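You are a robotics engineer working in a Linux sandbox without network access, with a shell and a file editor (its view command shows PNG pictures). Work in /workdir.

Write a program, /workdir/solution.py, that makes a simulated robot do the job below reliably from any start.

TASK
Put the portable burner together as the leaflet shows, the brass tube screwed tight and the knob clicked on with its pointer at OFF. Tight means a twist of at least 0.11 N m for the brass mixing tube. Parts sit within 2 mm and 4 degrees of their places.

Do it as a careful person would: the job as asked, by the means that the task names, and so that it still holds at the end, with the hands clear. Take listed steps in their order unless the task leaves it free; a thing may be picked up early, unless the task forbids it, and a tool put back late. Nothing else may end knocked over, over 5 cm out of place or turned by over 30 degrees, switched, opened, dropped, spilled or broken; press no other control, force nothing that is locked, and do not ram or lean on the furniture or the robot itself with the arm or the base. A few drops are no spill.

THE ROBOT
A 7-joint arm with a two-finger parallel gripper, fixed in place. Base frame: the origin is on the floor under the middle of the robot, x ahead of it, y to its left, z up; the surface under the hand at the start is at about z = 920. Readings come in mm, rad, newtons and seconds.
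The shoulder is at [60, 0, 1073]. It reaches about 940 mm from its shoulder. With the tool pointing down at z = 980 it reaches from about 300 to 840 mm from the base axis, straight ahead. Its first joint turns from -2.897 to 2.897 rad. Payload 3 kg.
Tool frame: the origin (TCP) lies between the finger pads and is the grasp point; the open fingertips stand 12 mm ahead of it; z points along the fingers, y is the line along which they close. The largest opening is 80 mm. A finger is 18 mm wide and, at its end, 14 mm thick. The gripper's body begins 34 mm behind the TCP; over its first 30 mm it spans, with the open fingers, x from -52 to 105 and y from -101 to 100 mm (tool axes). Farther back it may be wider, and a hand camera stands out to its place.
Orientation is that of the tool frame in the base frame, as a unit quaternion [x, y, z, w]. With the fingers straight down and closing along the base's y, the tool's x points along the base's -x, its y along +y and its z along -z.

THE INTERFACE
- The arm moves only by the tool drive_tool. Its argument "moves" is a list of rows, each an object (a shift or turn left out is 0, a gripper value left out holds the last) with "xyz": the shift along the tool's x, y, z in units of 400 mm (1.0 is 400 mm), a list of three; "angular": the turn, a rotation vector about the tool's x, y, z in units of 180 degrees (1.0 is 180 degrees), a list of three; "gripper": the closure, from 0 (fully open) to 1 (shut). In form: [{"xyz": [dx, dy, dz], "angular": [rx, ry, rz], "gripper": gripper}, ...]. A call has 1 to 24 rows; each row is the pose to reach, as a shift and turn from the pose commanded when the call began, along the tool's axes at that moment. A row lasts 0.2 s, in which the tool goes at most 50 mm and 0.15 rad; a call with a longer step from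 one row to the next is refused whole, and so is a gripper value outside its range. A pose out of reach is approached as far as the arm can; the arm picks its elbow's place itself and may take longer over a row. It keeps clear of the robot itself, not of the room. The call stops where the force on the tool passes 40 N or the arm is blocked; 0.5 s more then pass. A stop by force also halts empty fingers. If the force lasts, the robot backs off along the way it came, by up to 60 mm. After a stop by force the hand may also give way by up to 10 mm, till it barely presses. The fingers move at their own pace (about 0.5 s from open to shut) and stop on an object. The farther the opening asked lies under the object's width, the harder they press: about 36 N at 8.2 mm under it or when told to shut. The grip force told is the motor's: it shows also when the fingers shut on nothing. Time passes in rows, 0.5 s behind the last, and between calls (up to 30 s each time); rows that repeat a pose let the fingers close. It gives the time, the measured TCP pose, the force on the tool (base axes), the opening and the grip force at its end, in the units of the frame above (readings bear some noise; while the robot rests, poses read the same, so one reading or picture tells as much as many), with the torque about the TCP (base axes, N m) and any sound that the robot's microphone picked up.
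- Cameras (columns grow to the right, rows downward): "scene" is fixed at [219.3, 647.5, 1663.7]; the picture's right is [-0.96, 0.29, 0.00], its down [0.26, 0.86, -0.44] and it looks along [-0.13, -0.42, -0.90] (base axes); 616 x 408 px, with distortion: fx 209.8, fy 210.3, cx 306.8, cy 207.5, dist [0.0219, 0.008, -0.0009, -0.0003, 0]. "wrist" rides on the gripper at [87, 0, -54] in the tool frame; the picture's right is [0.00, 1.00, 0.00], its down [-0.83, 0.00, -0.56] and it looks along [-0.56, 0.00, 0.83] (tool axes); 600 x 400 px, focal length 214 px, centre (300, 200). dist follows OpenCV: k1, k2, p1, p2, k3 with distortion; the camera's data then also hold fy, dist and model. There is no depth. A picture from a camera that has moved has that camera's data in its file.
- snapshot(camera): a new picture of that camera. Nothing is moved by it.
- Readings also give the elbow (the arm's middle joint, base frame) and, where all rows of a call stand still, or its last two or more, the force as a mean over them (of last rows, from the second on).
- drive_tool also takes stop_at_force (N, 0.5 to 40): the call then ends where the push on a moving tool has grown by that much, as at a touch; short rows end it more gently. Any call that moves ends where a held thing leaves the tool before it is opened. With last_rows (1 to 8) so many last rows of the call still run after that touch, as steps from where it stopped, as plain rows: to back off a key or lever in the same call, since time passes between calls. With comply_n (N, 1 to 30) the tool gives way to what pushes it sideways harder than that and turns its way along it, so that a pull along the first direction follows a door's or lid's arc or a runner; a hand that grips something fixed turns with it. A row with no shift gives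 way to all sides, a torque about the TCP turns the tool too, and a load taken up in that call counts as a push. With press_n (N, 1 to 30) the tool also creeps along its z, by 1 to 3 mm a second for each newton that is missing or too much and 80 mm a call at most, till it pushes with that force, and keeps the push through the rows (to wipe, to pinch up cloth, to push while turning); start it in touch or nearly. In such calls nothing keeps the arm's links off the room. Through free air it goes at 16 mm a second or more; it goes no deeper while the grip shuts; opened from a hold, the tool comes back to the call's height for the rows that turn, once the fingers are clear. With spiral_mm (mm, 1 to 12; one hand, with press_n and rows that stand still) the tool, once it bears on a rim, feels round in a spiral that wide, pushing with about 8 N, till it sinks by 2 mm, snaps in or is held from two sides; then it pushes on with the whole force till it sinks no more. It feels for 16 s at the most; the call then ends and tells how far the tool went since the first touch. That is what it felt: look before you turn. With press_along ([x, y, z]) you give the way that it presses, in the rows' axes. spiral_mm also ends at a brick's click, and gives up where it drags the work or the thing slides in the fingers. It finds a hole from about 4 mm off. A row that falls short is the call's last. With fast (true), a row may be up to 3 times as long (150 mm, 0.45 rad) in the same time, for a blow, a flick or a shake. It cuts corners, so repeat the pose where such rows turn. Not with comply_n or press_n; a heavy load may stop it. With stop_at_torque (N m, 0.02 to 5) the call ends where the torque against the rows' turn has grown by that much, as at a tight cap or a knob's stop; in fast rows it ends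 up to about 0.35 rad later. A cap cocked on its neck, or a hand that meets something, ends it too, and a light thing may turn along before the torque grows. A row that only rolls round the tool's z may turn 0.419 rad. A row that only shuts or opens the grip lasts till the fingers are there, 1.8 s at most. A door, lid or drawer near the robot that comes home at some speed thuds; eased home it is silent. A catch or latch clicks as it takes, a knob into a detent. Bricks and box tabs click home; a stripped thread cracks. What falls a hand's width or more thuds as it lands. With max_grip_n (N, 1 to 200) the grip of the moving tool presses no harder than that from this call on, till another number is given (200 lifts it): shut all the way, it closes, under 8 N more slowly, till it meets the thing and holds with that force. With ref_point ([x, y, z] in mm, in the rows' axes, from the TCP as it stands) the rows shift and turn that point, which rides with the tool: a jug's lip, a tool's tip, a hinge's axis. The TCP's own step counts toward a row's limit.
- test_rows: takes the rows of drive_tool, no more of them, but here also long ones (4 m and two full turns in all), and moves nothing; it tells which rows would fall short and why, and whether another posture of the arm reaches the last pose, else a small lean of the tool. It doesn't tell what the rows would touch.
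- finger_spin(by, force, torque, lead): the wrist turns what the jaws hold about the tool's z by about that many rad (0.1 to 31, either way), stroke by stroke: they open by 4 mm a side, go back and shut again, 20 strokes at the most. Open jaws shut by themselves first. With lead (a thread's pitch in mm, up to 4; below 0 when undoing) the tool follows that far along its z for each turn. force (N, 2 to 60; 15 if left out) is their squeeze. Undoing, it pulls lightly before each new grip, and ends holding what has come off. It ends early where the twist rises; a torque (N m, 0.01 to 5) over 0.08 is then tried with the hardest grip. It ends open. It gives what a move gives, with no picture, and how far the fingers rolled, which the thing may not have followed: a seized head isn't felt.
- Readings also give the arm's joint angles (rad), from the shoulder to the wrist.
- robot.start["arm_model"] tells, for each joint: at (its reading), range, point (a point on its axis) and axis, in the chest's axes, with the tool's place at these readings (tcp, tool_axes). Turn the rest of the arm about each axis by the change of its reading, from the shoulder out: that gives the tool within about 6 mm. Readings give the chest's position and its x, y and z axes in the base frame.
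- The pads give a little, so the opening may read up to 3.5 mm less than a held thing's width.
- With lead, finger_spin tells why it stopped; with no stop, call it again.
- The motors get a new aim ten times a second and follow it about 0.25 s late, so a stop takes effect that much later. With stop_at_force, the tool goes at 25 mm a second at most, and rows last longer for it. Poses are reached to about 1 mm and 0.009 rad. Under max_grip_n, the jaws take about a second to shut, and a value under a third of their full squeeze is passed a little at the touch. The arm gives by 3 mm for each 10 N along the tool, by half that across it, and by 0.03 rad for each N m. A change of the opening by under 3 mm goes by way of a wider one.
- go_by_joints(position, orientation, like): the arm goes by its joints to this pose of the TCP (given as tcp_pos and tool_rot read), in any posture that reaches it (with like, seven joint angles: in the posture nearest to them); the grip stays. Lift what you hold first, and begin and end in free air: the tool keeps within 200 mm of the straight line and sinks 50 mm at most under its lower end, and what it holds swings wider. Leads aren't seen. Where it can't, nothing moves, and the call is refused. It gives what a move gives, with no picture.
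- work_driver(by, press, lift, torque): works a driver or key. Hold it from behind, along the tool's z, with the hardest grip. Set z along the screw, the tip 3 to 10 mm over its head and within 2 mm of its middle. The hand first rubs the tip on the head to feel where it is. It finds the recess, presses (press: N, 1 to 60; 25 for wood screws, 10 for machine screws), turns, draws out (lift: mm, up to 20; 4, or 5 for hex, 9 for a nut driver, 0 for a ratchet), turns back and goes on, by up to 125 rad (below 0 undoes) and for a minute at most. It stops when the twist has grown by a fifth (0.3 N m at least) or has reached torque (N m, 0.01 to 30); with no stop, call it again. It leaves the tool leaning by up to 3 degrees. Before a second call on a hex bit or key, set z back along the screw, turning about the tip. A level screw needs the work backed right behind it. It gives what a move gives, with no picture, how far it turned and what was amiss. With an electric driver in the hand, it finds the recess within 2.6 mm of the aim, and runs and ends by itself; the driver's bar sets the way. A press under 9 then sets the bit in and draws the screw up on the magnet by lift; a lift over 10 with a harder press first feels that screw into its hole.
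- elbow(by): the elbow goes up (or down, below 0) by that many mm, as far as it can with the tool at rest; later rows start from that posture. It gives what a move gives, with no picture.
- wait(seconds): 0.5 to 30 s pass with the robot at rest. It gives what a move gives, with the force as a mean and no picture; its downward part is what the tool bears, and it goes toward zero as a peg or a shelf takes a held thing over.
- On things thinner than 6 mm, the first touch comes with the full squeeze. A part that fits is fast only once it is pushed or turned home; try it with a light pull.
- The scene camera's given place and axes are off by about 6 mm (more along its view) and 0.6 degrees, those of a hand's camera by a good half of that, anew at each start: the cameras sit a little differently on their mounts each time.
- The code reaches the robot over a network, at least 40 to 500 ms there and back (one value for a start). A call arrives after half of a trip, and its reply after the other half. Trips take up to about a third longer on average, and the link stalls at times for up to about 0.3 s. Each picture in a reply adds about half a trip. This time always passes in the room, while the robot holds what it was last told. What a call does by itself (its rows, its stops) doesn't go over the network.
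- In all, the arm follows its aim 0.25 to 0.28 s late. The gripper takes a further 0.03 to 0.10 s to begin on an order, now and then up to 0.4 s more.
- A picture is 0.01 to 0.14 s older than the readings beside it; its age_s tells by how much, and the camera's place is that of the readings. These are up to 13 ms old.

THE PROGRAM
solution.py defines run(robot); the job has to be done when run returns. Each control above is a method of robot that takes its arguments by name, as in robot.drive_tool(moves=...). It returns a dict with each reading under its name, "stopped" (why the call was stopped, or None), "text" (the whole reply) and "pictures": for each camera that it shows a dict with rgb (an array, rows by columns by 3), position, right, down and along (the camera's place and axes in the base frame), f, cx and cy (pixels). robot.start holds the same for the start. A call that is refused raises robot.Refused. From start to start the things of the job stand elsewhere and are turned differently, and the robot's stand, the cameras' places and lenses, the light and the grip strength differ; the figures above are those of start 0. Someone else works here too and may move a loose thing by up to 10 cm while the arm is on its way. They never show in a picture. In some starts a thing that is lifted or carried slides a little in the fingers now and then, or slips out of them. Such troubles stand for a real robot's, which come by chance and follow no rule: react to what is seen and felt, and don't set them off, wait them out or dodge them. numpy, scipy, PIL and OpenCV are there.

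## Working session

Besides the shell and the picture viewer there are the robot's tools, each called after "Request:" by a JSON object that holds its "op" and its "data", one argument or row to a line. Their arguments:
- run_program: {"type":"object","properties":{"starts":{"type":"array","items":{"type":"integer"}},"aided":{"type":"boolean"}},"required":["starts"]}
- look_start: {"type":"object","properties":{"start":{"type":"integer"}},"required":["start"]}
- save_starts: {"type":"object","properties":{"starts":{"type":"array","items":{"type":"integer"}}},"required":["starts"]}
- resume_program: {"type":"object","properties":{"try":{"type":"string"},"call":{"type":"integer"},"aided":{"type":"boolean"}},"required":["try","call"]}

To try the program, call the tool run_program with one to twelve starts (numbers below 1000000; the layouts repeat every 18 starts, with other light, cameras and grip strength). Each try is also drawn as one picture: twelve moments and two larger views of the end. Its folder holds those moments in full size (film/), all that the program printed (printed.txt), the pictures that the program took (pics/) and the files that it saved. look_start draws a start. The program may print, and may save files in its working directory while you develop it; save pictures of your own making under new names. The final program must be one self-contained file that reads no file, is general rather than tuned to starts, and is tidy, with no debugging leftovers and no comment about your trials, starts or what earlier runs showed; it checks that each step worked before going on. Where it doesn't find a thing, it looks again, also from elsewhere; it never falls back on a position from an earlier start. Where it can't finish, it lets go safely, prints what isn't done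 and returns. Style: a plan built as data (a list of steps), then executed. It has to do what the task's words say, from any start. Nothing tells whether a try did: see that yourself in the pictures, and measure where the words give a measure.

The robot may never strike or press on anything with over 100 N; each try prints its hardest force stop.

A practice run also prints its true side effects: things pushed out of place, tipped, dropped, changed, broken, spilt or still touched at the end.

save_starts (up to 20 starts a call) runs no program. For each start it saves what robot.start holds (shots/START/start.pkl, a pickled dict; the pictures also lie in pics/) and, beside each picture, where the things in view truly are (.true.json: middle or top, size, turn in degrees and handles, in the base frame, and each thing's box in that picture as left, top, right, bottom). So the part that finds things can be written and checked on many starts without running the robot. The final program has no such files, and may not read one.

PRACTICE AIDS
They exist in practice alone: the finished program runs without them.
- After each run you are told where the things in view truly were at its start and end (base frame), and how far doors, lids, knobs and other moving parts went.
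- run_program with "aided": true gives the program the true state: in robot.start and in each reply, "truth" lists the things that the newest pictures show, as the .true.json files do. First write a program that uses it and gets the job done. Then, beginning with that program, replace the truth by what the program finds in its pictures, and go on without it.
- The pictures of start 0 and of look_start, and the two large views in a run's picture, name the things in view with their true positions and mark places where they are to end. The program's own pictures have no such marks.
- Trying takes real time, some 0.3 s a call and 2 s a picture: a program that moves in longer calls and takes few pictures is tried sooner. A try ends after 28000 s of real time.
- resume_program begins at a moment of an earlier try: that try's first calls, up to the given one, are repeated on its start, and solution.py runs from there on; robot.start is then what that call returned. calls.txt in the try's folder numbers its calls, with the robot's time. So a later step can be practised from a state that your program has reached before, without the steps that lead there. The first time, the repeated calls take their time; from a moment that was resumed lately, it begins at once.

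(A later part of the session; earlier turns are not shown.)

Request:
{"op": "run_program", "data": {
  "starts": [4,8,41,9,17,80,81,82,83,84,85,86],
  "aided": true
}}

```text
start 4: the program ran to its end; ended at 753 s after 318 calls; force stops 0; side effects: none; picture: runs/030_start4/film.png
truly, at the start (base frame, mm): portable burner case middle [446.0, 456.0, 957.0], turned -45.0 degrees; drip ring middle [295.0, 617.0, 928.0], turned -38.0 degrees; large burner crown middle [110.0, 667.0, 932.0], turned -37.0 degrees; cap ring middle [91.0, 833.0, 927.0], turned -143.0 degrees; small burner crown middle [650.0, 512.0, 934.0], turned -151.0 degrees; small burner cap middle [739.0, 149.0, 927.0], turned -156.0 degrees; wok support finger middle [623.0, 349.0, 974.0], turned 116.0 degrees; wok support finger middle [672.0, 373.0, 974.0], turned 116.0 degrees; wok support finger middle [673.0, 249.0, 974.0], turned -64.0 degrees; wok support finger middle [721.0, 273.0, 974.0], turned -64.0 degrees; brass mixing tube middle [524.0, 249.0, 934.0], turned -156.0 degrees; gas knob middle [676.0, 118.0, 931.0], turned 138.0 degrees; finger rest middle [672.0, 311.0, 932.0], turned -64.0 degrees
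truly, at the end (base frame, mm): portable burner case middle [445.0, 455.0, 957.0], turned -45.0 degrees; drip ring middle [458.0, 470.0, 986.0], turned -40.0 degrees; large burner crown middle [458.0, 468.0, 994.0], turned -76.0 degrees; cap ring middle [457.0, 469.0, 1007.0], turned -178.0 degrees; small burner crown middle [458.0, 469.0, 1012.0], turned 81.0 degrees; small burner cap middle [458.0, 470.0, 1028.0], turned -35.0 degrees; wok support finger middle [537.0, 469.0, 1020.0], turned 0.0 degrees; wok support finger middle [459.0, 548.0, 1020.0], turned 90.0 degrees; wok support finger middle [378.0, 469.0, 1020.0], turned 180.0 degrees; wok support finger middle [458.0, 390.0, 1020.0], turned -90.0 degrees; gas knob middle [375.0, 385.0, 991.0], turned -46.0 degrees; finger rest middle [672.0, 311.0, 932.0], turned -63.0 degrees
The burner is put together.

start 8: the program ran to its end; ended at 755 s after 310 calls; force stops 0; side effects: none; picture: runs/030_start8/film.png
truly, at the start (base frame, mm): portable burner case middle [574.0, 56.0, 957.0], turned -94.0 degrees; drip ring middle [495.0, 278.0, 928.0], turned -90.0 degrees; large burner crown middle [551.0, 438.0, 932.0], turned 10.0 degrees; cap ring middle [465.0, 570.0, 927.0], turned 92.0 degrees; small burner crown middle [692.0, -121.0, 934.0], turned 99.0 degrees; small burner cap middle [472.0, -338.0, 927.0], turned 88.0 degrees; wok support finger middle [575.0, -169.0, 974.0], turned 92.0 degrees; wok support finger middle [629.0, -167.0, 974.0], turned 92.0 degrees; wok support finger middle [579.0, -280.0, 974.0], turned -88.0 degrees; wok support finger middle [633.0, -278.0, 974.0], turned -88.0 degrees; brass mixing tube middle [514.0, -168.0, 934.0], turned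 -115.0 degrees; gas knob middle [425.0, -242.0, 931.0], turned -79.0 degrees; finger rest middle [604.0, -224.0, 932.0], turned -88.0 degrees
truly, at the end (base frame, mm): portable burner case middle [573.0, 57.0, 957.0], turned -94.0 degrees; drip ring middle [592.0, 56.0, 986.0], turned -110.0 degrees; large burner crown middle [593.0, 55.0, 994.0], turned -25.0 degrees; cap ring middle [593.0, 54.0, 1007.0], turned 41.0 degrees; small burner crown middle [593.0, 55.0, 1012.0], turned 142.0 degrees; small burner cap middle [594.0, 55.0, 1028.0], turned -117.0 degrees; wok support finger middle [652.0, 107.0, 1020.0], turned 41.0 degrees; wok support finger middle [645.0, -4.0, 1020.0], turned -49.0 degrees; wok support finger middle [540.0, 115.0, 1020.0], turned 131.0 degrees; wok support finger middle [532.0, 3.0, 1020.0], turned -139.0 degrees; gas knob middle [475.0, 63.0, 991.0], turned -94.0 degrees; finger rest middle [604.0, -224.0, 932.0], turned -88.0 degrees; portable burner leaflet middle [905.0, -147.0, 1053.0], turned -99.0 degrees
Trying again: stopped in row 6: the held thing left the tool.
The burner is put together.

start 41: the program ran to its end; ended at 590 s after 262 calls; force stops 0; side effects: none; picture: runs/030_start41/film.png
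truly, at the start (base frame, mm): portable burner case middle [601.0, 0.0, 957.0], turned -90.0 degrees; drip ring middle [547.0, 224.0, 928.0], turned -98.0 degrees; large burner crown middle [560.0, 399.0, 932.0], turned -76.0 degrees; cap ring middle [619.0, 545.0, 927.0], turned 145.0 degrees; small burner crown middle [609.0, -344.0, 934.0], turned -76.0 degrees; small burner cap middle [595.0, -208.0, 927.0], turned -105.0 degrees; wok support finger middle [732.0, -211.0, 974.0], turned 83.0 degrees; wok support finger middle [785.0, -217.0, 974.0], turned 83.0 degrees; wok support finger middle [719.0, -321.0, 974.0], turned -97.0 degrees; wok support finger middle [773.0, -327.0, 974.0], turned -97.0 degrees; brass mixing tube middle [483.0, -180.0, 934.0], turned -135.0 degrees; gas knob middle [662.0, -281.0, 931.0], turned 3.0 degrees
truly, at the end (base frame, mm): portable burner case middle [601.0, 0.0, 957.0], turned -90.0 degrees; drip ring middle [619.0, 1.0, 986.0], turned -109.0 degrees; large burner crown middle [619.0, 0.0, 994.0], turned -111.0 degrees; cap ring middle [619.0, 0.0, 1007.0], turned 94.0 degrees; small burner crown middle [620.0, 0.0, 1012.0], turned -46.0 degrees; small burner cap middle [620.0, 0.0, 1028.0], turned -130.0 degrees; wok support finger middle [563.0, 56.0, 1020.0], turned 135.0 degrees; wok support finger middle [676.0, -57.0, 1020.0], turned -45.0 degrees; wok support finger middle [563.0, -56.0, 1020.0], turned -135.0 degrees; wok support finger middle [676.0, 56.0, 1020.0], turned 45.0 degrees; gas knob middle [502.0, 0.0, 991.0], turned -91.0 degrees; finger rest middle [752.0, -269.0, 932.0], turned -97.0 degrees; portable burner leaflet middle [974.0, -180.0, 1053.0], turned -102.0 degrees
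Trying again: stopped in row 6: the held thing left the tool.
Trying again: a part doesn't sit right.
The burner is put together.

start 9: the program ran to its end; ended at 627 s after 276 calls; force stops 0; side effects: none; picture: runs/030_start9/film.png
truly, at the start (base frame, mm): portable burner case middle [585.0, 1.0, 957.0], turned -93.0 degrees; drip ring middle [536.0, 263.0, 928.0], turned -87.0 degrees; large burner crown middle [564.0, 418.0, 932.0], turned -98.0 degrees; cap ring middle [527.0, 623.0, 927.0], turned -16.0 degrees; small burner crown middle [480.0, -229.0, 934.0], turned 70.0 degrees; small burner cap middle [768.0, -288.0, 927.0], turned -9.0 degrees; wok support finger middle [653.0, -200.0, 974.0], turned 90.0 degrees; wok support finger middle [707.0, -200.0, 974.0], turned 90.0 degrees; wok support finger middle [653.0, -310.0, 974.0], turned -90.0 degrees; wok support finger middle [707.0, -310.0, 974.0], turned -90.0 degrees; brass mixing tube middle [530.0, -177.0, 934.0], turned 157.0 degrees; gas knob middle [597.0, -243.0, 931.0], turned -69.0 degrees
truly, at the end (base frame, mm): portable burner case middle [585.0, 1.0, 957.0], turned -93.0 degrees; drip ring middle [604.0, -1.0, 986.0], turned -107.0 degrees; large burner crown middle [603.0, 0.0, 994.0], turned -139.0 degrees; cap ring middle [603.0, 1.0, 1007.0], turned -70.0 degrees; small burner crown middle [604.0, 0.0, 1012.0], turned 86.0 degrees; small burner cap middle [604.0, 0.0, 1028.0], turned 52.0 degrees; wok support finger middle [663.0, 53.0, 1020.0], turned 42.0 degrees; wok support finger middle [657.0, -60.0, 1020.0], turned -48.0 degrees; wok support finger middle [550.0, 60.0, 1020.0], turned 132.0 degrees; wok support finger middle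 [544.0, -54.0, 1020.0], turned -138.0 degrees; gas knob middle [486.0, 6.0, 991.0], turned -93.0 degrees; finger rest middle [680.0, -255.0, 932.0], turned -90.0 degrees; portable burner leaflet middle [930.0, -214.0, 1053.0], turned -88.0 degrees
Trying again: it is not where it was.
The burner is put together.

start 17: the program ran to its end; ended at 656 s after 275 calls; force stops 0; side effects: none; picture: runs/030_start17/film.png
truly, at the start (base frame, mm): portable burner case middle [492.0, -103.0, 957.0], turned -86.0 degrees; drip ring middle [451.0, 137.0, 928.0], turned -87.0 degrees; large burner crown middle [467.0, 314.0, 932.0], turned -124.0 degrees; cap ring middle [408.0, 467.0, 927.0], turned -67.0 degrees; small burner crown middle [403.0, -352.0, 934.0], turned 47.0 degrees; small burner cap middle [731.0, -449.0, 927.0], turned -138.0 degrees; wok support finger middle [541.0, -332.0, 974.0], turned 95.0 degrees; wok support finger middle [595.0, -328.0, 974.0], turned 95.0 degrees; wok support finger middle [551.0, -443.0, 974.0], turned -85.0 degrees; wok support finger middle [604.0, -438.0, 974.0], turned -85.0 degrees; brass mixing tube middle [392.0, -288.0, 934.0], turned 62.0 degrees; gas knob middle [474.0, -480.0, 931.0], turned -83.0 degrees
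truly, at the end (base frame, mm): portable burner case middle [491.0, -103.0, 957.0], turned -86.0 degrees; drip ring middle [511.0, -101.0, 986.0], turned -111.0 degrees; large burner crown middle [510.0, -101.0, 994.0], turned -173.0 degrees; cap ring middle [510.0, -102.0, 1007.0], turned -132.0 degrees; small burner crown middle [510.0, -101.0, 1012.0], turned 82.0 degrees; small burner cap middle [510.0, -101.0, 1028.0], turned -72.0 degrees; wok support finger middle [458.0, -161.0, 1020.0], turned -131.0 degrees; wok support finger middle [450.0, -49.0, 1020.0], turned 139.0 degrees; wok support finger middle [570.0, -154.0, 1020.0], turned -41.0 degrees; wok support finger middle [562.0, -41.0, 1020.0], turned 49.0 degrees; gas knob middle [392.0, -110.0, 991.0], turned -85.0 degrees; finger rest middle [573.0, -385.0, 932.0], turned -85.0 degrees
The burner is put together.

start 80: the program ran to its end; ended at 834 s after 399 calls; force stops 0; side effects: none; picture: runs/030_start80/film.png
truly, at the start (base frame, mm): portable burner case middle [574.0, 56.0, 957.0], turned -94.0 degrees; drip ring middle [495.0, 278.0, 928.0], turned -90.0 degrees; large burner crown middle [551.0, 438.0, 932.0], turned 10.0 degrees; cap ring middle [465.0, 570.0, 927.0], turned 92.0 degrees; small burner crown middle [692.0, -121.0, 934.0], turned 99.0 degrees; small burner cap middle [472.0, -338.0, 927.0], turned 88.0 degrees; wok support finger middle [575.0, -169.0, 974.0], turned 92.0 degrees; wok support finger middle [629.0, -167.0, 974.0], turned 92.0 degrees; wok support finger middle [579.0, -280.0, 974.0], turned -88.0 degrees; wok support finger middle [633.0, -278.0, 974.0], turned -88.0 degrees; brass mixing tube middle [514.0, -168.0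, 934.0], turned -115.0 degrees; gas knob middle [425.0, -242.0, 931.0], turned -79.0 degrees; finger rest middle [604.0, -224.0, 932.0], turned -88.0 degrees
truly, at the end (base frame, mm): portable burner case middle [574.0, 56.0, 957.0], turned -94.0 degrees; drip ring middle [593.0, 56.0, 986.0], turned -112.0 degrees; large burner crown middle [593.0, 55.0, 994.0], turned -25.0 degrees; cap ring middle [593.0, 54.0, 1007.0], turned 42.0 degrees; small burner crown middle [592.0, 55.0, 1012.0], turned 163.0 degrees; small burner cap middle [592.0, 54.0, 1028.0], turned 68.0 degrees; wok support finger middle [652.0, 107.0, 1020.0], turned 41.0 degrees; wok support finger middle [645.0, -4.0, 1020.0], turned -49.0 degrees; wok support finger middle [540.0, 115.0, 1020.0], turned 131.0 degrees; wok support finger middle [532.0, 3.0, 1020.0], turned -139.0 degrees; gas knob middle [475.0, 63.0, 991.0], turned -94.0 degrees; finger rest middle [603.0, -224.0, 932.0], turned -88.0 degrees; portable burner leaflet middle [905.0, -147.0, 1053.0], turned -99.0 degrees
Trying again: stopped in row 1: the held thing left the tool.
Trying again: it is not where it was.
Trying again: stopped in row 2: the held thing left the tool.
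Trying again: it doesn't go into its place.
The burner is put together.

start 81: the program ran to its end; ended at 575 s after 250 calls; force stops 0; side effects: none; picture: runs/030_start81/film.png
truly, at the start (base frame, mm): portable burner case middle [585.0, 1.0, 957.0], turned -93.0 degrees; drip ring middle [536.0, 263.0, 928.0], turned -87.0 degrees; large burner crown middle [564.0, 418.0, 932.0], turned -98.0 degrees; cap ring middle [528.0, 623.0, 927.0], turned -16.0 degrees; small burner crown middle [480.0, -230.0, 934.0], turned 70.0 degrees; small burner cap middle [768.0, -288.0, 927.0], turned -9.0 degrees; wok support finger middle [653.0, -200.0, 974.0], turned 90.0 degrees; wok support finger middle [707.0, -200.0, 974.0], turned 90.0 degrees; wok support finger middle [653.0, -311.0, 974.0], turned -90.0 degrees; wok support finger middle [707.0, -311.0, 974.0], turned -90.0 degrees; brass mixing tube middle [530.0, -177.0, 934.0], turned 157.0 degrees; gas knob middle [597.0, -243.0, 931.0], turned -69.0 degrees
truly, at the end (base frame, mm): portable burner case middle [584.0, 1.0, 957.0], turned -93.0 degrees; drip ring middle [604.0, 0.0, 986.0], turned -107.0 degrees; large burner crown middle [603.0, 0.0, 994.0], turned -138.0 degrees; cap ring middle [603.0, 0.0, 1007.0], turned -71.0 degrees; small burner crown middle [604.0, -1.0, 1012.0], turned 86.0 degrees; small burner cap middle [605.0, -1.0, 1028.0], turned 50.0 degrees; wok support finger middle [663.0, 53.0, 1020.0], turned 42.0 degrees; wok support finger middle [657.0, -60.0, 1020.0], turned -48.0 degrees; wok support finger middle [550.0, 58.0, 1020.0], turned 132.0 degrees; wok support finger middle [544.0, -54.0, 1020.0], turned -138.0 degrees; gas knob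 middle [486.0, 6.0, 991.0], turned -93.0 degrees; finger rest middle [680.0, -255.0, 932.0], turned -90.0 degrees; portable burner leaflet middle [930.0, -214.0, 1053.0], turned -88.0 degrees
The burner is put together.

start 82: the program ran to its end; ended at 542 s after 274 calls; force stops 0; side effects: none; picture: runs/030_start82/film.png
truly, at the start (base frame, mm): portable burner case middle [436.0, 386.0, 957.0], turned -45.0 degrees; drip ring middle [199.0, 468.0, 928.0], turned -46.0 degrees; large burner crown middle [100.0, 627.0, 932.0], turned 157.0 degrees; cap ring middle [-8.0, 748.0, 927.0], turned 44.0 degrees; small burner crown middle [562.0, 86.0, 934.0], turned 90.0 degrees; small burner cap middle [688.0, 60.0, 927.0], turned 122.0 degrees; wok support finger middle [630.0, 302.0, 974.0], turned 106.0 degrees; wok support finger middle [682.0, 317.0, 974.0], turned 106.0 degrees; wok support finger middle [661.0, 195.0, 974.0], turned -74.0 degrees; wok support finger middle [713.0, 210.0, 974.0], turned -74.0 degrees; brass mixing tube middle [574.0, 172.0, 934.0], turned 26.0 degrees; gas knob middle [619.0, 48.0, 931.0], turned 134.0 degrees
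truly, at the end (base frame, mm): portable burner case middle [435.0, 386.0, 957.0], turned -45.0 degrees; drip ring middle [449.0, 400.0, 986.0], turned -61.0 degrees; large burner crown middle [448.0, 399.0, 994.0], turned 116.0 degrees; cap ring middle [448.0, 400.0, 1007.0], turned -1.0 degrees; small burner crown middle [449.0, 398.0, 1012.0], turned 161.0 degrees; small burner cap middle [449.0, 398.0, 1028.0], turned -128.0 degrees; wok support finger middle [529.0, 399.0, 1020.0], turned 1.0 degrees; wok support finger middle [449.0, 479.0, 1020.0], turned 91.0 degrees; wok support finger middle [369.0, 399.0, 1020.0], turned -180.0 degrees; wok support finger middle [449.0, 320.0, 1020.0], turned -89.0 degrees; gas knob middle [366.0, 315.0, 991.0], turned -45.0 degrees; finger rest middle [671.0, 256.0, 932.0], turned -74.0 degrees; portable burner leaflet middle [771.0, 467.0, 1053.0], turned -47.0 degrees
The burner is put together.

start 83: the program ran to its end; ended at 531 s after 273 calls; force stops 0; side effects: none; picture: runs/030_start83/film.png
truly, at the start (base frame, mm): portable burner case middle [501.0, 0.0, 957.0], turned -90.0 degrees; drip ring middle [431.0, 254.0, 928.0], turned -90.0 degrees; large burner crown middle [489.0, 402.0, 932.0], turned 4.0 degrees; cap ring middle [434.0, 540.0, 927.0], turned 141.0 degrees; small burner crown middle [484.0, -322.0, 934.0], turned 34.0 degrees; small burner cap middle [484.0, -173.0, 927.0], turned 5.0 degrees; wok support finger middle [624.0, -187.0, 974.0], turned 79.0 degrees; wok support finger middle [677.0, -198.0, 974.0], turned 79.0 degrees; wok support finger middle [603.0, -296.0, 974.0], turned -101.0 degrees; wok support finger middle [656.0, -307.0, 974.0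], turned -101.0 degrees; brass mixing tube middle [384.0, -173.0, 934.0], turned -104.0 degrees; gas knob middle [441.0, -257.0, 931.0], turned -73.0 degrees; finger rest middle [640.0, -247.0, 932.0], turned -101.0 degrees
truly, at the end (base frame, mm): portable burner case middle [501.0, 0.0, 957.0], turned -90.0 degrees; drip ring middle [520.0, 0.0, 986.0], turned -110.0 degrees; large burner crown middle [520.0, 0.0, 994.0], turned -35.0 degrees; cap ring middle [520.0, 0.0, 1007.0], turned 81.0 degrees; small burner crown middle [520.0, -1.0, 1012.0], turned 69.0 degrees; small burner cap middle [519.0, -1.0, 1028.0], turned -31.0 degrees; wok support finger middle [576.0, 56.0, 1020.0], turned 45.0 degrees; wok support finger middle [576.0, -56.0, 1020.0], turned -45.0 degrees; wok support finger middle [463.0, 56.0, 1020.0], turned 135.0 degrees; wok support finger middle [463.0, -56.0, 1020.0], turned -135.0 degrees; gas knob middle [402.0, 0.0, 991.0], turned -89.0 degrees; finger rest middle [640.0, -247.0, 932.0], turned -101.0 degrees
Trying again: it is not where it was.
The burner is put together.

start 84: the program ran to its end; ended at 827 s after 340 calls; force stops 0; side effects: none; picture: runs/030_start84/film.png
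truly, at the start (base frame, mm): portable burner case middle [441.0, 377.0, 957.0], turned -45.0 degrees; drip ring middle [221.0, 473.0, 928.0], turned -46.0 degrees; large burner crown middle [117.0, 592.0, 932.0], turned 20.0 degrees; cap ring middle [18.0, 717.0, 927.0], turned -15.0 degrees; small burner crown middle [614.0, 35.0, 934.0], turned -89.0 degrees; small burner cap middle [698.0, 143.0, 927.0], turned 137.0 degrees; wok support finger middle [670.0, 286.0, 974.0], turned 137.0 degrees; wok support finger middle [707.0, 325.0, 974.0], turned 137.0 degrees; wok support finger middle [751.0, 210.0, 974.0], turned -43.0 degrees; wok support finger middle [788.0, 249.0, 974.0], turned -43.0 degrees; brass mixing tube middle [572.0, 245.0, 934.0], turned -91.0 degrees; gas knob middle [650.0, 89.0, 931.0], turned 57.0 degrees; finger rest middle [729.0, 267.0, 932.0], turned -43.0 degrees
truly, at the end (base frame, mm): portable burner case middle [441.0, 377.0, 957.0], turned -45.0 degrees; drip ring middle [455.0, 391.0, 986.0], turned -56.0 degrees; large burner crown middle [454.0, 390.0, 994.0], turned -20.0 degrees; cap ring middle [453.0, 391.0, 1007.0], turned -60.0 degrees; small burner crown middle [454.0, 390.0, 1012.0], turned -88.0 degrees; small burner cap middle [455.0, 390.0, 1028.0], turned 167.0 degrees; wok support finger middle [455.0, 311.0, 1020.0], turned -90.0 degrees; wok support finger middle [375.0, 390.0, 1020.0], turned 180.0 degrees; wok support finger middle [534.0, 389.0, 1020.0], turned 0.0 degrees; wok support finger middle [455.0, 470.0, 1020.0], turned 90.0 degrees; gas knob middle [371.0, 307.0, 991.0], turned -44.0 degrees; finger rest middle [729.0, 267.0, 932.0], turned -43.0 degrees; portable burner leaflet middle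 [832.0, 475.0, 1053.0], turned -46.0 degrees
Trying again: stopped in row 1: the held thing left the tool.
The burner is put together.

start 85: the program ran to its end; ended at 654 s after 262 calls; force stops 0; side effects: none; picture: runs/030_start85/film.png
truly, at the start (base frame, mm): portable burner case middle [587.0, -11.0, 957.0], turned -94.0 degrees; drip ring middle [482.0, 244.0, 928.0], turned -1.0 degrees; large burner crown middle [501.0, 409.0, 932.0], turned -124.0 degrees; cap ring middle [478.0, 618.0, 927.0], turned -96.0 degrees; small burner crown middle [702.0, -264.0, 934.0], turned 26.0 degrees; small burner cap middle [687.0, -404.0, 927.0], turned -33.0 degrees; wok support finger middle [541.0, -209.0, 974.0], turned 94.0 degrees; wok support finger middle [594.0, -205.0, 974.0], turned 94.0 degrees; wok support finger middle [549.0, -319.0, 974.0], turned -86.0 degrees; wok support finger middle [603.0, -315.0, 974.0], turned -86.0 degrees; brass mixing tube middle [429.0, -180.0, 934.0], turned -112.0 degrees; gas knob middle [461.0, -333.0, 931.0], turned -126.0 degrees
truly, at the end (base frame, mm): portable burner case middle [587.0, -11.0, 957.0], turned -94.0 degrees; drip ring middle [606.0, -13.0, 986.0], turned -21.0 degrees; large burner crown middle [606.0, -12.0, 994.0], turned -168.0 degrees; cap ring middle [606.0, -11.0, 1007.0], turned -152.0 degrees; small burner crown middle [606.0, -13.0, 1012.0], turned -89.0 degrees; small burner cap middle [606.0, -13.0, 1028.0], turned 97.0 degrees; wok support finger middle [665.0, 40.0, 1020.0], turned 40.0 degrees; wok support finger middle [658.0, -73.0, 1020.0], turned -49.0 degrees; wok support finger middle [554.0, 48.0, 1020.0], turned 131.0 degrees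; wok support finger middle [546.0, -64.0, 1020.0], turned -139.0 degrees; gas knob middle [488.0, -4.0, 991.0], turned -94.0 degrees; finger rest middle [572.0, -262.0, 932.0], turned -86.0 degrees; portable burner leaflet middle [943.0, -220.0, 1053.0], turned -108.0 degrees
The burner is put together.

start 86: the program ran to its end; ended at 602 s after 275 calls; force stops 0; side effects: none; picture: runs/030_start86/film.png
truly, at the start (base frame, mm): portable burner case middle [451.0, 0.0, 957.0], turned -90.0 degrees; drip ring middle [365.0, 244.0, 928.0], turned -9.0 degrees; large burner crown middle [386.0, 429.0, 932.0], turned -105.0 degrees; cap ring middle [432.0, 593.0, 927.0], turned 5.0 degrees; small burner crown middle [337.0, -256.0, 934.0], turned 168.0 degrees; small burner cap middle [442.0, -173.0, 927.0], turned 110.0 degrees; wok support finger middle [538.0, -244.0, 974.0], turned 116.0 degrees; wok support finger middle [586.0, -220.0, 974.0], turned 116.0 degrees; wok support finger middle [587.0, -343.0, 974.0], turned -64.0 degrees; wok support finger middle [636.0, -319.0, 974.0], turned -64.0 degrees; brass mixing tube middle [366.0, -162.0, 934.0], turned -13.0 degrees; gas knob middle [407.0, -330.0, 931.0], turned -84.0 degrees
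truly, at the end (base frame, mm): portable burner case middle [451.0, 0.0, 957.0], turned -90.0 degrees; drip ring middle [470.0, 0.0, 986.0], turned -74.0 degrees; large burner crown middle [470.0, 0.0, 994.0], turned -160.0 degrees; cap ring middle [470.0, 1.0, 1007.0], turned -77.0 degrees; small burner crown middle [469.0, 0.0, 1012.0], turned -148.0 degrees; small burner cap middle [468.0, 0.0, 1028.0], turned 40.0 degrees; wok support finger middle [414.0, -56.0, 1020.0], turned -135.0 degrees; wok support finger middle [414.0, 57.0, 1020.0], turned 135.0 degrees; wok support finger middle [526.0, -56.0, 1020.0], turned -45.0 degrees; wok support finger middle [525.0, 57.0, 1020.0], turned 45.0 degrees; gas knob middle [352.0, 0.0, 991.0], turned -91.0 degrees; finger rest middle [587.0, -282.0, 932.0], turned -63.0 degrees
Trying again: it has slipped from the fingers.
Trying again: stopped in row 11: the held thing left the tool.
Trying again: stopped in row 13: the held thing left the tool.
The burner is put together.
```

```bash
cd /workdir; ls; wc -l src/*.py; awk 'length>120 {print FILENAME": "FNR": "length}' src/*.py
```

```text
dev
pics
runs
shots
solution.py
src
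src_018
src_020
src_022
src_024
src_028
src_030
start0
tools_view.py
v
   93 src/00_head.py
   29 src/05_paint.py
  120 src/10_solids.py
  203 src/15_models.py
  163 src/20_vision.py
  128 src/22_search.py
   37 src/25_relief.py
  159 src/27_scene.py
  144 src/30_arm.py
   99 src/35_plan.py
   51 src/45_steps.py
  473 src/50_job.py
 1699 total
src/15_models.py: 63: 125
src/15_models.py: 69: 140
src/15_models.py: 96: 126
src/15_models.py: 176: 123
src/15_models.py: 186: 124
src/15_models.py: 189: 124
src/20_vision.py: 73: 121
src/22_search.py: 68: 121
src/22_search.py: 104: 125
src/25_relief.py: 21: 121
src/27_scene.py: 90: 124
src/27_scene.py: 126: 121
src/35_plan.py: 65: 136
src/35_plan.py: 69: 123
src/50_job.py: 5: 121
src/50_job.py: 6: 124
src/50_job.py: 57: 125
src/50_job.py: 110: 126
src/50_job.py: 123: 124
src/50_job.py: 242: 128
src/50_job.py: 382: 124
```

```bash
cd /workdir; cat src/00_head.py src/15_models.py
```

```text
"""Puts the portable burner together as its leaflet shows.

Every part is found by fitting its outline to the hand camera's pictures, is
measured again in the fingers, set down by feel and checked in its place.
Lengths are in mm, angles in degrees, poses are 4 x 4 matrices.
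"""
import re
from contextlib import suppress
from copy import copy
from dataclasses import dataclass, replace

import cv2
import numpy as np
from scipy import ndimage
from scipy.spatial.transform import Rotation


class Setback(Exception):
    """Something went wrong that another attempt may put right."""


class Stuck(Exception):
    """The job can't be finished."""


# ---------------------------------------------------------------- poses

def pose(xyz=(0, 0, 0), turn=(0, 0, 0)):
    """A shift and a rotation vector in degrees, as a matrix."""
    T = np.eye(4)
    T[:3, :3] = Rotation.from_rotvec(np.radians(turn)).as_matrix()
    T[:3, 3] = xyz
    return T


def flat(x, y, z, yaw=0.0):
    return pose((x, y, z), (0, 0, yaw))


def inv(T):
    return np.linalg.inv(T)


def apply(T, points):
    return np.asarray(points, float) @ T[:3, :3].T + T[:3, 3]


def turn_of(T):
    return np.degrees(Rotation.from_matrix(T[:3, :3]).as_rotvec())


def yaw_of(T):
    return np.degrees(np.arctan2(T[1, 0], T[0, 0]))


def tilt_of(T):
    return np.degrees(np.arccos(np.clip(T[2, 2], -1, 1)))


def askew(T):
    """Whether none of a pose's axes is upright."""
    return abs(T[2, :3]).max() < 0.99


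def wrap(angle):
    return (angle + 180) % 360 - 180


def unit(v):
    v = np.asarray(v, float)
    return v / np.maximum(np.linalg.norm(v, axis=-1, keepdims=True), 1e-9)


def heading(angle):
    a = np.radians(angle)
    return np.stack([np.cos(a), np.sin(a), 0 * a], -1)


def shifted(T, by):
    return pose(by) @ T


def bearing_in(A, B):
    """The way from pose A to pose B, about A's z."""
    x, y, _ = apply(inv(A), B[:3, 3])
    return np.degrees(np.arctan2(y, x))


def apart(A, B):
    """The level distance between two poses."""
    return np.linalg.norm(A[:2, 3] - B[:2, 3])


# ---------------------------------------------------------------- the hand

CAMERA_ON_TOOL = pose((86.45, 0, -53.8), (0, -34.2, 0)) @ pose(turn=(0, 0, 90))
POINT_DOWN = pose(turn=(0, 180, 0))
SHOULDER = np.array([60.0, 0, 1073])
FINGERTIP = 12.0


def gripper_shape(gap):
    """What the hand hides in its own camera's pictures, with a little to spare."""
    finger = [(-1, 13), (15.5, 13), (17, -6), (28, -22), (28, -36), (12, -36), (10, -20), (-1, -7)]
    finger = np.add(finger, (gap / 2, 0))
    return [Plate(finger, 22, HIDDEN, flat(0, 0, 0, side)) for side in (90, -90)] + [
        block(-30, 24, 220, -100, -31, HIDDEN)]


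def box_points(xs, ys, zs, spacing=6):
    """A lattice of points on the faces of a box."""
    axes = [np.linspace(low, high, int((high - low) / spacing) + 2) for low, high in (xs, ys, zs)]
    points = np.stack(np.meshgrid(*axes), -1).reshape(-1, 3)
    return points[((points == points.min(0)) | (points == points.max(0))).any(1)]


def finger_points(gap):
    one = np.concatenate([box_points((-9, 9), (gap / 2, gap / 2 + thick), zs)
                          for thick, zs in ((14, (-6, 12)), (20, (-14, -6)), (26, (-34, -14)))])
    return np.concatenate([one, one * (1, -1, 1)])


HAND_POINTS = np.concatenate([
    box_points((-18, 18), (-101, 101), (-52, -34), 8),    # body
    box_points((-22, 22), (-101, 101), (-75, -52), 12),
    box_points((-31, 31), (-101, 101), (-105, -75), 20),
    box_points((-52, -22), (-16, 16), (-80, -44), 8),     # box on its back
    box_points((22, 75), (-8, 8), (-90, -62), 8),         # camera's arm
    box_points((69, 109), (-14, 14), (-75, -48), 8),      # camera
    box_points((80, 100), (-14, 14), (-48, -38), 8),
    rim_points([disc(46, -270, -100, HIDDEN)], 12)])      # wrist


RIGHTING = (90, 70, 110, 50, 45, 40)    # the leans of a hold that takes a part up from its side and stands it upright


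def end_for_end(height):
    """Turns a round part over in its place."""
    return pose((0, 0, height), (180, 0, 0))


def leaning(lean):
    """The tool's pose with the fingertips at the origin and the hand leaning towards x."""
    return pose(turn=(0, lean, 0)) @ POINT_DOWN @ pose((0, 0, -FINGERTIP))


def from_above(spot, yaws=(0, 180)):
    """Poses of the tool with the fingertips reaching down to a spot."""
    return [flat(*spot, yaw) @ pose((0, 0, 9 * abs(heading(lean)[1]))) @ leaning(lean)
            for lean in sorted(range(-30, 31, 5), key=abs) for yaw in yaws]


def from_aside(spot, turn=0, leans=(90, 70, 110), depth=1.6, faces=(90, 270)):
    """Poses of the tool across a part that lies on its side, with the fingertips that deep past a spot."""
    return [pose(spot, (0, turn, 0)) @ flat(0, 0, 0, face)
            @ pose((9 * abs(heading(lean)[0]) - depth, 0, -6.4 * heading(2 * lean)[1])) @ leaning(lean) @ flat(0, 0, 0, roll)
            for lean in leans for face in faces for roll in (0, 180)]


def canted(z, cant):
    """Poses of the tool over a round part, with one end of the hand raised over what stands beside it."""
    return [pose((0, 0, z), (turn, 0, 0)) @ leaning(lean) @ pose((0, 0, -abs(lean) / 6)) for turn in (cant, -cant) for lean in (0, 15, -15)]


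@dataclass(eq=False)
class Hold:
    """A way to hold a part."""
    grips: list            # the poses that the tool may have in the part's frame
    width: float           # between the pads
    opening: float         # of the fingers as they come down
    release: float         # by how much they open to let go
    shows: bool = False    # whether the camera sees enough of the held part to measure it
    final: bool = True     # whether the part can be fitted while held so
    keyed: bool = False    # whether it has to keep track of a pointer

    def opening_at(self, T):
        """On the case there is no room to open wider than it takes to let go."""
        return self.opening if T[2, 3] < CASE_Z - 1 else self.width + self.release

    def suits(self, gap):
        return max(0.6, self.width - 2.5) < gap < self.width + 2.5


def cylinder_holds(width, height, depth):
    """For a cylinder that stands in a tight spot, lies on its side or stands on its head: across it, or by its ends."""
    on_side = from_aside((0, 0, 16), 0, RIGHTING, depth, (90,)) + from_aside((0, 0, height / 2), 0, (90,), 3, (90,))
    on_head = from_aside((0, 0, 16), 0, (45,), depth, (90,)) + from_above((0, 0, 12), (0,))[::3] + canted(13, 10)
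    across = canted(13, 8) + canted(13, 15) + on_side + [end_for_end(height) @ T for T in on_head]
    by_ends = [pose((0, 0, height / 2), (turn, 0, 0)) @ pose((0, 0, z)) @ leaning(0) for turn in (90, -90) for z in (-4, 4.5)]
    return [Hold(grips, span, span + 14, 9, final=False) for grips, span in ((across, width), (by_ends, height))]


def cap_hold(width, height):
    """For a cap that stands in a tight spot or lies on its head."""
    on_head = from_aside((0, 0, 15.5), 0, (54.5,), 12, (90,)) + from_above((0, 0, 2.1), (0,))[:7]
    return Hold(canted(7.5, 8) + [end_for_end(height) @ T for T in on_head], width, width + 14, 10, final=False)


# ---------------------------------------------------------------- the things

TABLE_Z = 920.0
CASE_Z = TABLE_Z + 58
SLOT_ANGLES = (315, 225, 45, 135)
ALL_ROUND = tuple(range(0, 360, 5))
LYING = pose(turn=(-90, 0, 0))


@dataclass(eq=False)
class Kind:
    """A kind of thing: its shape and, if only some of that is to be searched for, that pattern."""
    name: str
    shape: list
    pattern: list = None


@dataclass(eq=False)
class Part(Kind):
    """A kind of thing that gets picked up. Its frame lies in its foot."""
    holds: list = None
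    turns: tuple = ALL_ROUND    # about its z, that leave its body the same
    tumbles: tuple = ()         # the turns after which it can also rest on a flat surface
    perches: tuple = ()         # the turns after which it would fall back onto its foot

    @property
    def height(self):
        return self.shape[0].a[:, 1].max()

    @property
    def rim(self):
        return rim_points(self.shape[:1], 8)

    def ways_to_lie(self, step, tumbles=None):
        """Its poses on a flat surface, around the origin, with yaws that far apart."""
        ways = []
        for tumble in ((0, 0, 0), *self.tumbles) if tumbles is None else tumbles:
            rim = apply(pose(turn=tumble), self.rim)
            centred = pose(-rim.min(0) - np.ptp(rim, axis=0) * (0.5, 0.5, 0), tumble)
            yaws = range(0, 360, 360 if len(self.turns) > 1 and tumble[0] % 180 == 0 else step)
            ways += [flat(0, 0, 0, yaw) @ centred for yaw in yaws]
        return ways


# The case's frame lies in the foot of the jet, with y pointing from the valve stem to the jet.
SLOTS = [block(84.8, 119.3, 16.6, 0.4, 13.3, IRON, flat(0, 0, 0, angle)) for angle in SLOT_ANGLES]
JET = [Spun([(31, 0), (39, 0), (39, 12), (31, 12)], STEEL), disc(3.4, 0, 13, BRASS)]
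HOUSING = [block(-118, 118, 258, TABLE_Z - CASE_Z, 0, STEEL, flat(0, -19, 0))]
OFF_MARK = (0, -90.3, 1)
CASE = Kind("case", SLOTS + JET + HOUSING + [
    Plate([(0, -96.1), (4.5, -87.4), (-4.5, -87.4)], 0.2, RED, flat(0, 0, 0.9) @ LYING),
    Plate(8.6 * heading(np.arange(30, 390, 60))[:, :2], 3.6, BRASS, flat(0, 0, 2.3) @ LYING)], SLOTS + HOUSING)

REST_SLOTS = [flat(78 * sx, 27 * sy, 12, 90 - 90 * sx) for sx in (-1, 1) for sy in (-1, 1)]
REST_BOARD = [block(-100, 100, 89, 0, 12, WOOD)]
REST = Kind("finger rest", REST_BOARD + [block(-21, 21, 23, 0, 13, WOOD, T) for T in REST_SLOTS], REST_BOARD)

LEAFLET = Kind("leaflet", [Plate([(0, 0), (0, 3), (127, 266), (188, 0)], 420, WHITE, flat(0, 0, 0, 90))])
WALL = Kind("wall", [block(0, 400, 3000, 0, 900, BLUE)],
            [block(0, 40, 400, 0, 0.5, BLUE), block(12, 80, 440, 0, 1, HIDDEN)])
HOB = Kind("hob", [block(-600, 300, 185, 0, 58, HIDDEN, flat(0, 107, 0)),
                   block(-600, 300, 400, 0, 230, HIDDEN, flat(0, 400, 0))],
           [block(-200, 200, 40, 0, 4, IRON, flat(0, 20, 0)), block(-220, 220, 80, 0, 5, HIDDEN, flat(0, 52, 0))])

TUBE = Part("brass mixing tube", [Spun([(4, 0), (11, 0), (11, 26.5), (9.5, 28), (4, 28)], [BRASS] * 4 + [BORE])],
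            holds=[Hold(from_above((0, 0, 12), (0,)), 21.4, 38, 10), *cylinder_holds(21.4, 28, 7.5)],
            tumbles=((90, 0, 0), (180, 0, 0)))
DRIP_RING = Part("drip ring", [Spun([(41.8, 0), (75.8, 0), (75.8, 15.8), (72.5, 15.8), (72.5, 3), (44, 3), (44, 7.3),
                                     (41.8, 7.3)], IRON)],
                 holds=[Hold(from_above((0, 73.8, 5.8)), 2, 16, 7, shows=True)])
LARGE_CROWN = Part("large burner crown", [Spun([(28.3, 0), (30.5, 0), (30.5, 6), (48, 6), (48, 24), (43.5, 24), (43.5, 13),
                                                (33.2, 13), (33.2, 24), (28.3, 24)],
                                               [SHADE] * 4 + [RIM] + [SHADE] * 3 + [RIM, SHADE])],
                   holds=[Hold(from_above((0, 37.6, 14)), 20.4, 36, 3.4, shows=True)])
CAP_RING = Part("cap ring", [Spun([(28.7, 6.5), (36, 6.5), (36, 0), (41, 0), (41, 6.5), (48.9, 6.5), (48.9, 12.3),
                                   (47, 14), (28.7, 14)], IRON)],
                holds=[Hold(from_above((0, 38.2, 7)), 21.2, 36, 3.4, shows=True)])
SMALL_CROWN = Part("small burner crown", [disc(17, 0, 28, BRASS)],
                   holds=[Hold(from_above((0, 0, 19), (0,)), 33.6, 48, 8), *cylinder_holds(33.6, 28, 12)],
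                   tumbles=((90, 0, 0), (180, 0, 0)))
SMALL_CAP = Part("small burner cap", [Spun([(0, 0), (11, 0), (11, 7), (18.9, 7), (18.9, 13.4), (17.4, 15), (0, 15)], IRON)],
                 holds=[Hold(from_above((0, 0, 6), (0,)), 36.7, 51, 8), cap_hold(36.7, 15)],
                 tumbles=((180, 0, 0),), perches=((75, 0, 0),))
WOK_FINGER = Part("wok support finger", [Plate([(-12.8, 0), (12.8, 0), (12.8, 82.5), (11.3, 83.8), (2.4, 83.8), (-57, 64.4),
                                                (-57, 58.3), (-10.5, 58.3), (-7.6, 55.3), (-12.8, 13)], 7.7, IRON)],
                  holds=[Hold(from_above((-2, 0, 58)), 8, 22, 12),
                         Hold(from_aside((-22.1, 0, 61), 0, RIGHTING), 69.8, 80, 10, shows=True),
                         Hold(from_aside((1.3, 0, 35)), 23, 38, 12, shows=True),
                         Hold(from_aside((-32, 0, 65.5), -99), 17, 32, 12, shows=True)],
                  turns=(0,), tumbles=((90, 0, 0), (-90, 0, 0), (0, -53, 0)))
POINTER_TOP = 22.6
KNOB_BODY = [Spun([(0, 0), (17.8, 0), (17.8, 20.2), (16.3, 21.7), (0, 21.7)], IRON)]
KNOB = Part("gas knob", KNOB_BODY + [block(0.2, 16.1, 4.8, 21.6, POINTER_TOP, WHITE)], KNOB_BODY,
            holds=[Hold(from_above((0, 0, 11), ALL_ROUND), 35, 49, 9, keyed=True), *cylinder_holds(35, 21.7, 12)],
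            tumbles=((90, 0, 0), (180, 0, 0)))
SMALL_PARTS = (TUBE, SMALL_CROWN, SMALL_CAP, KNOB)
```

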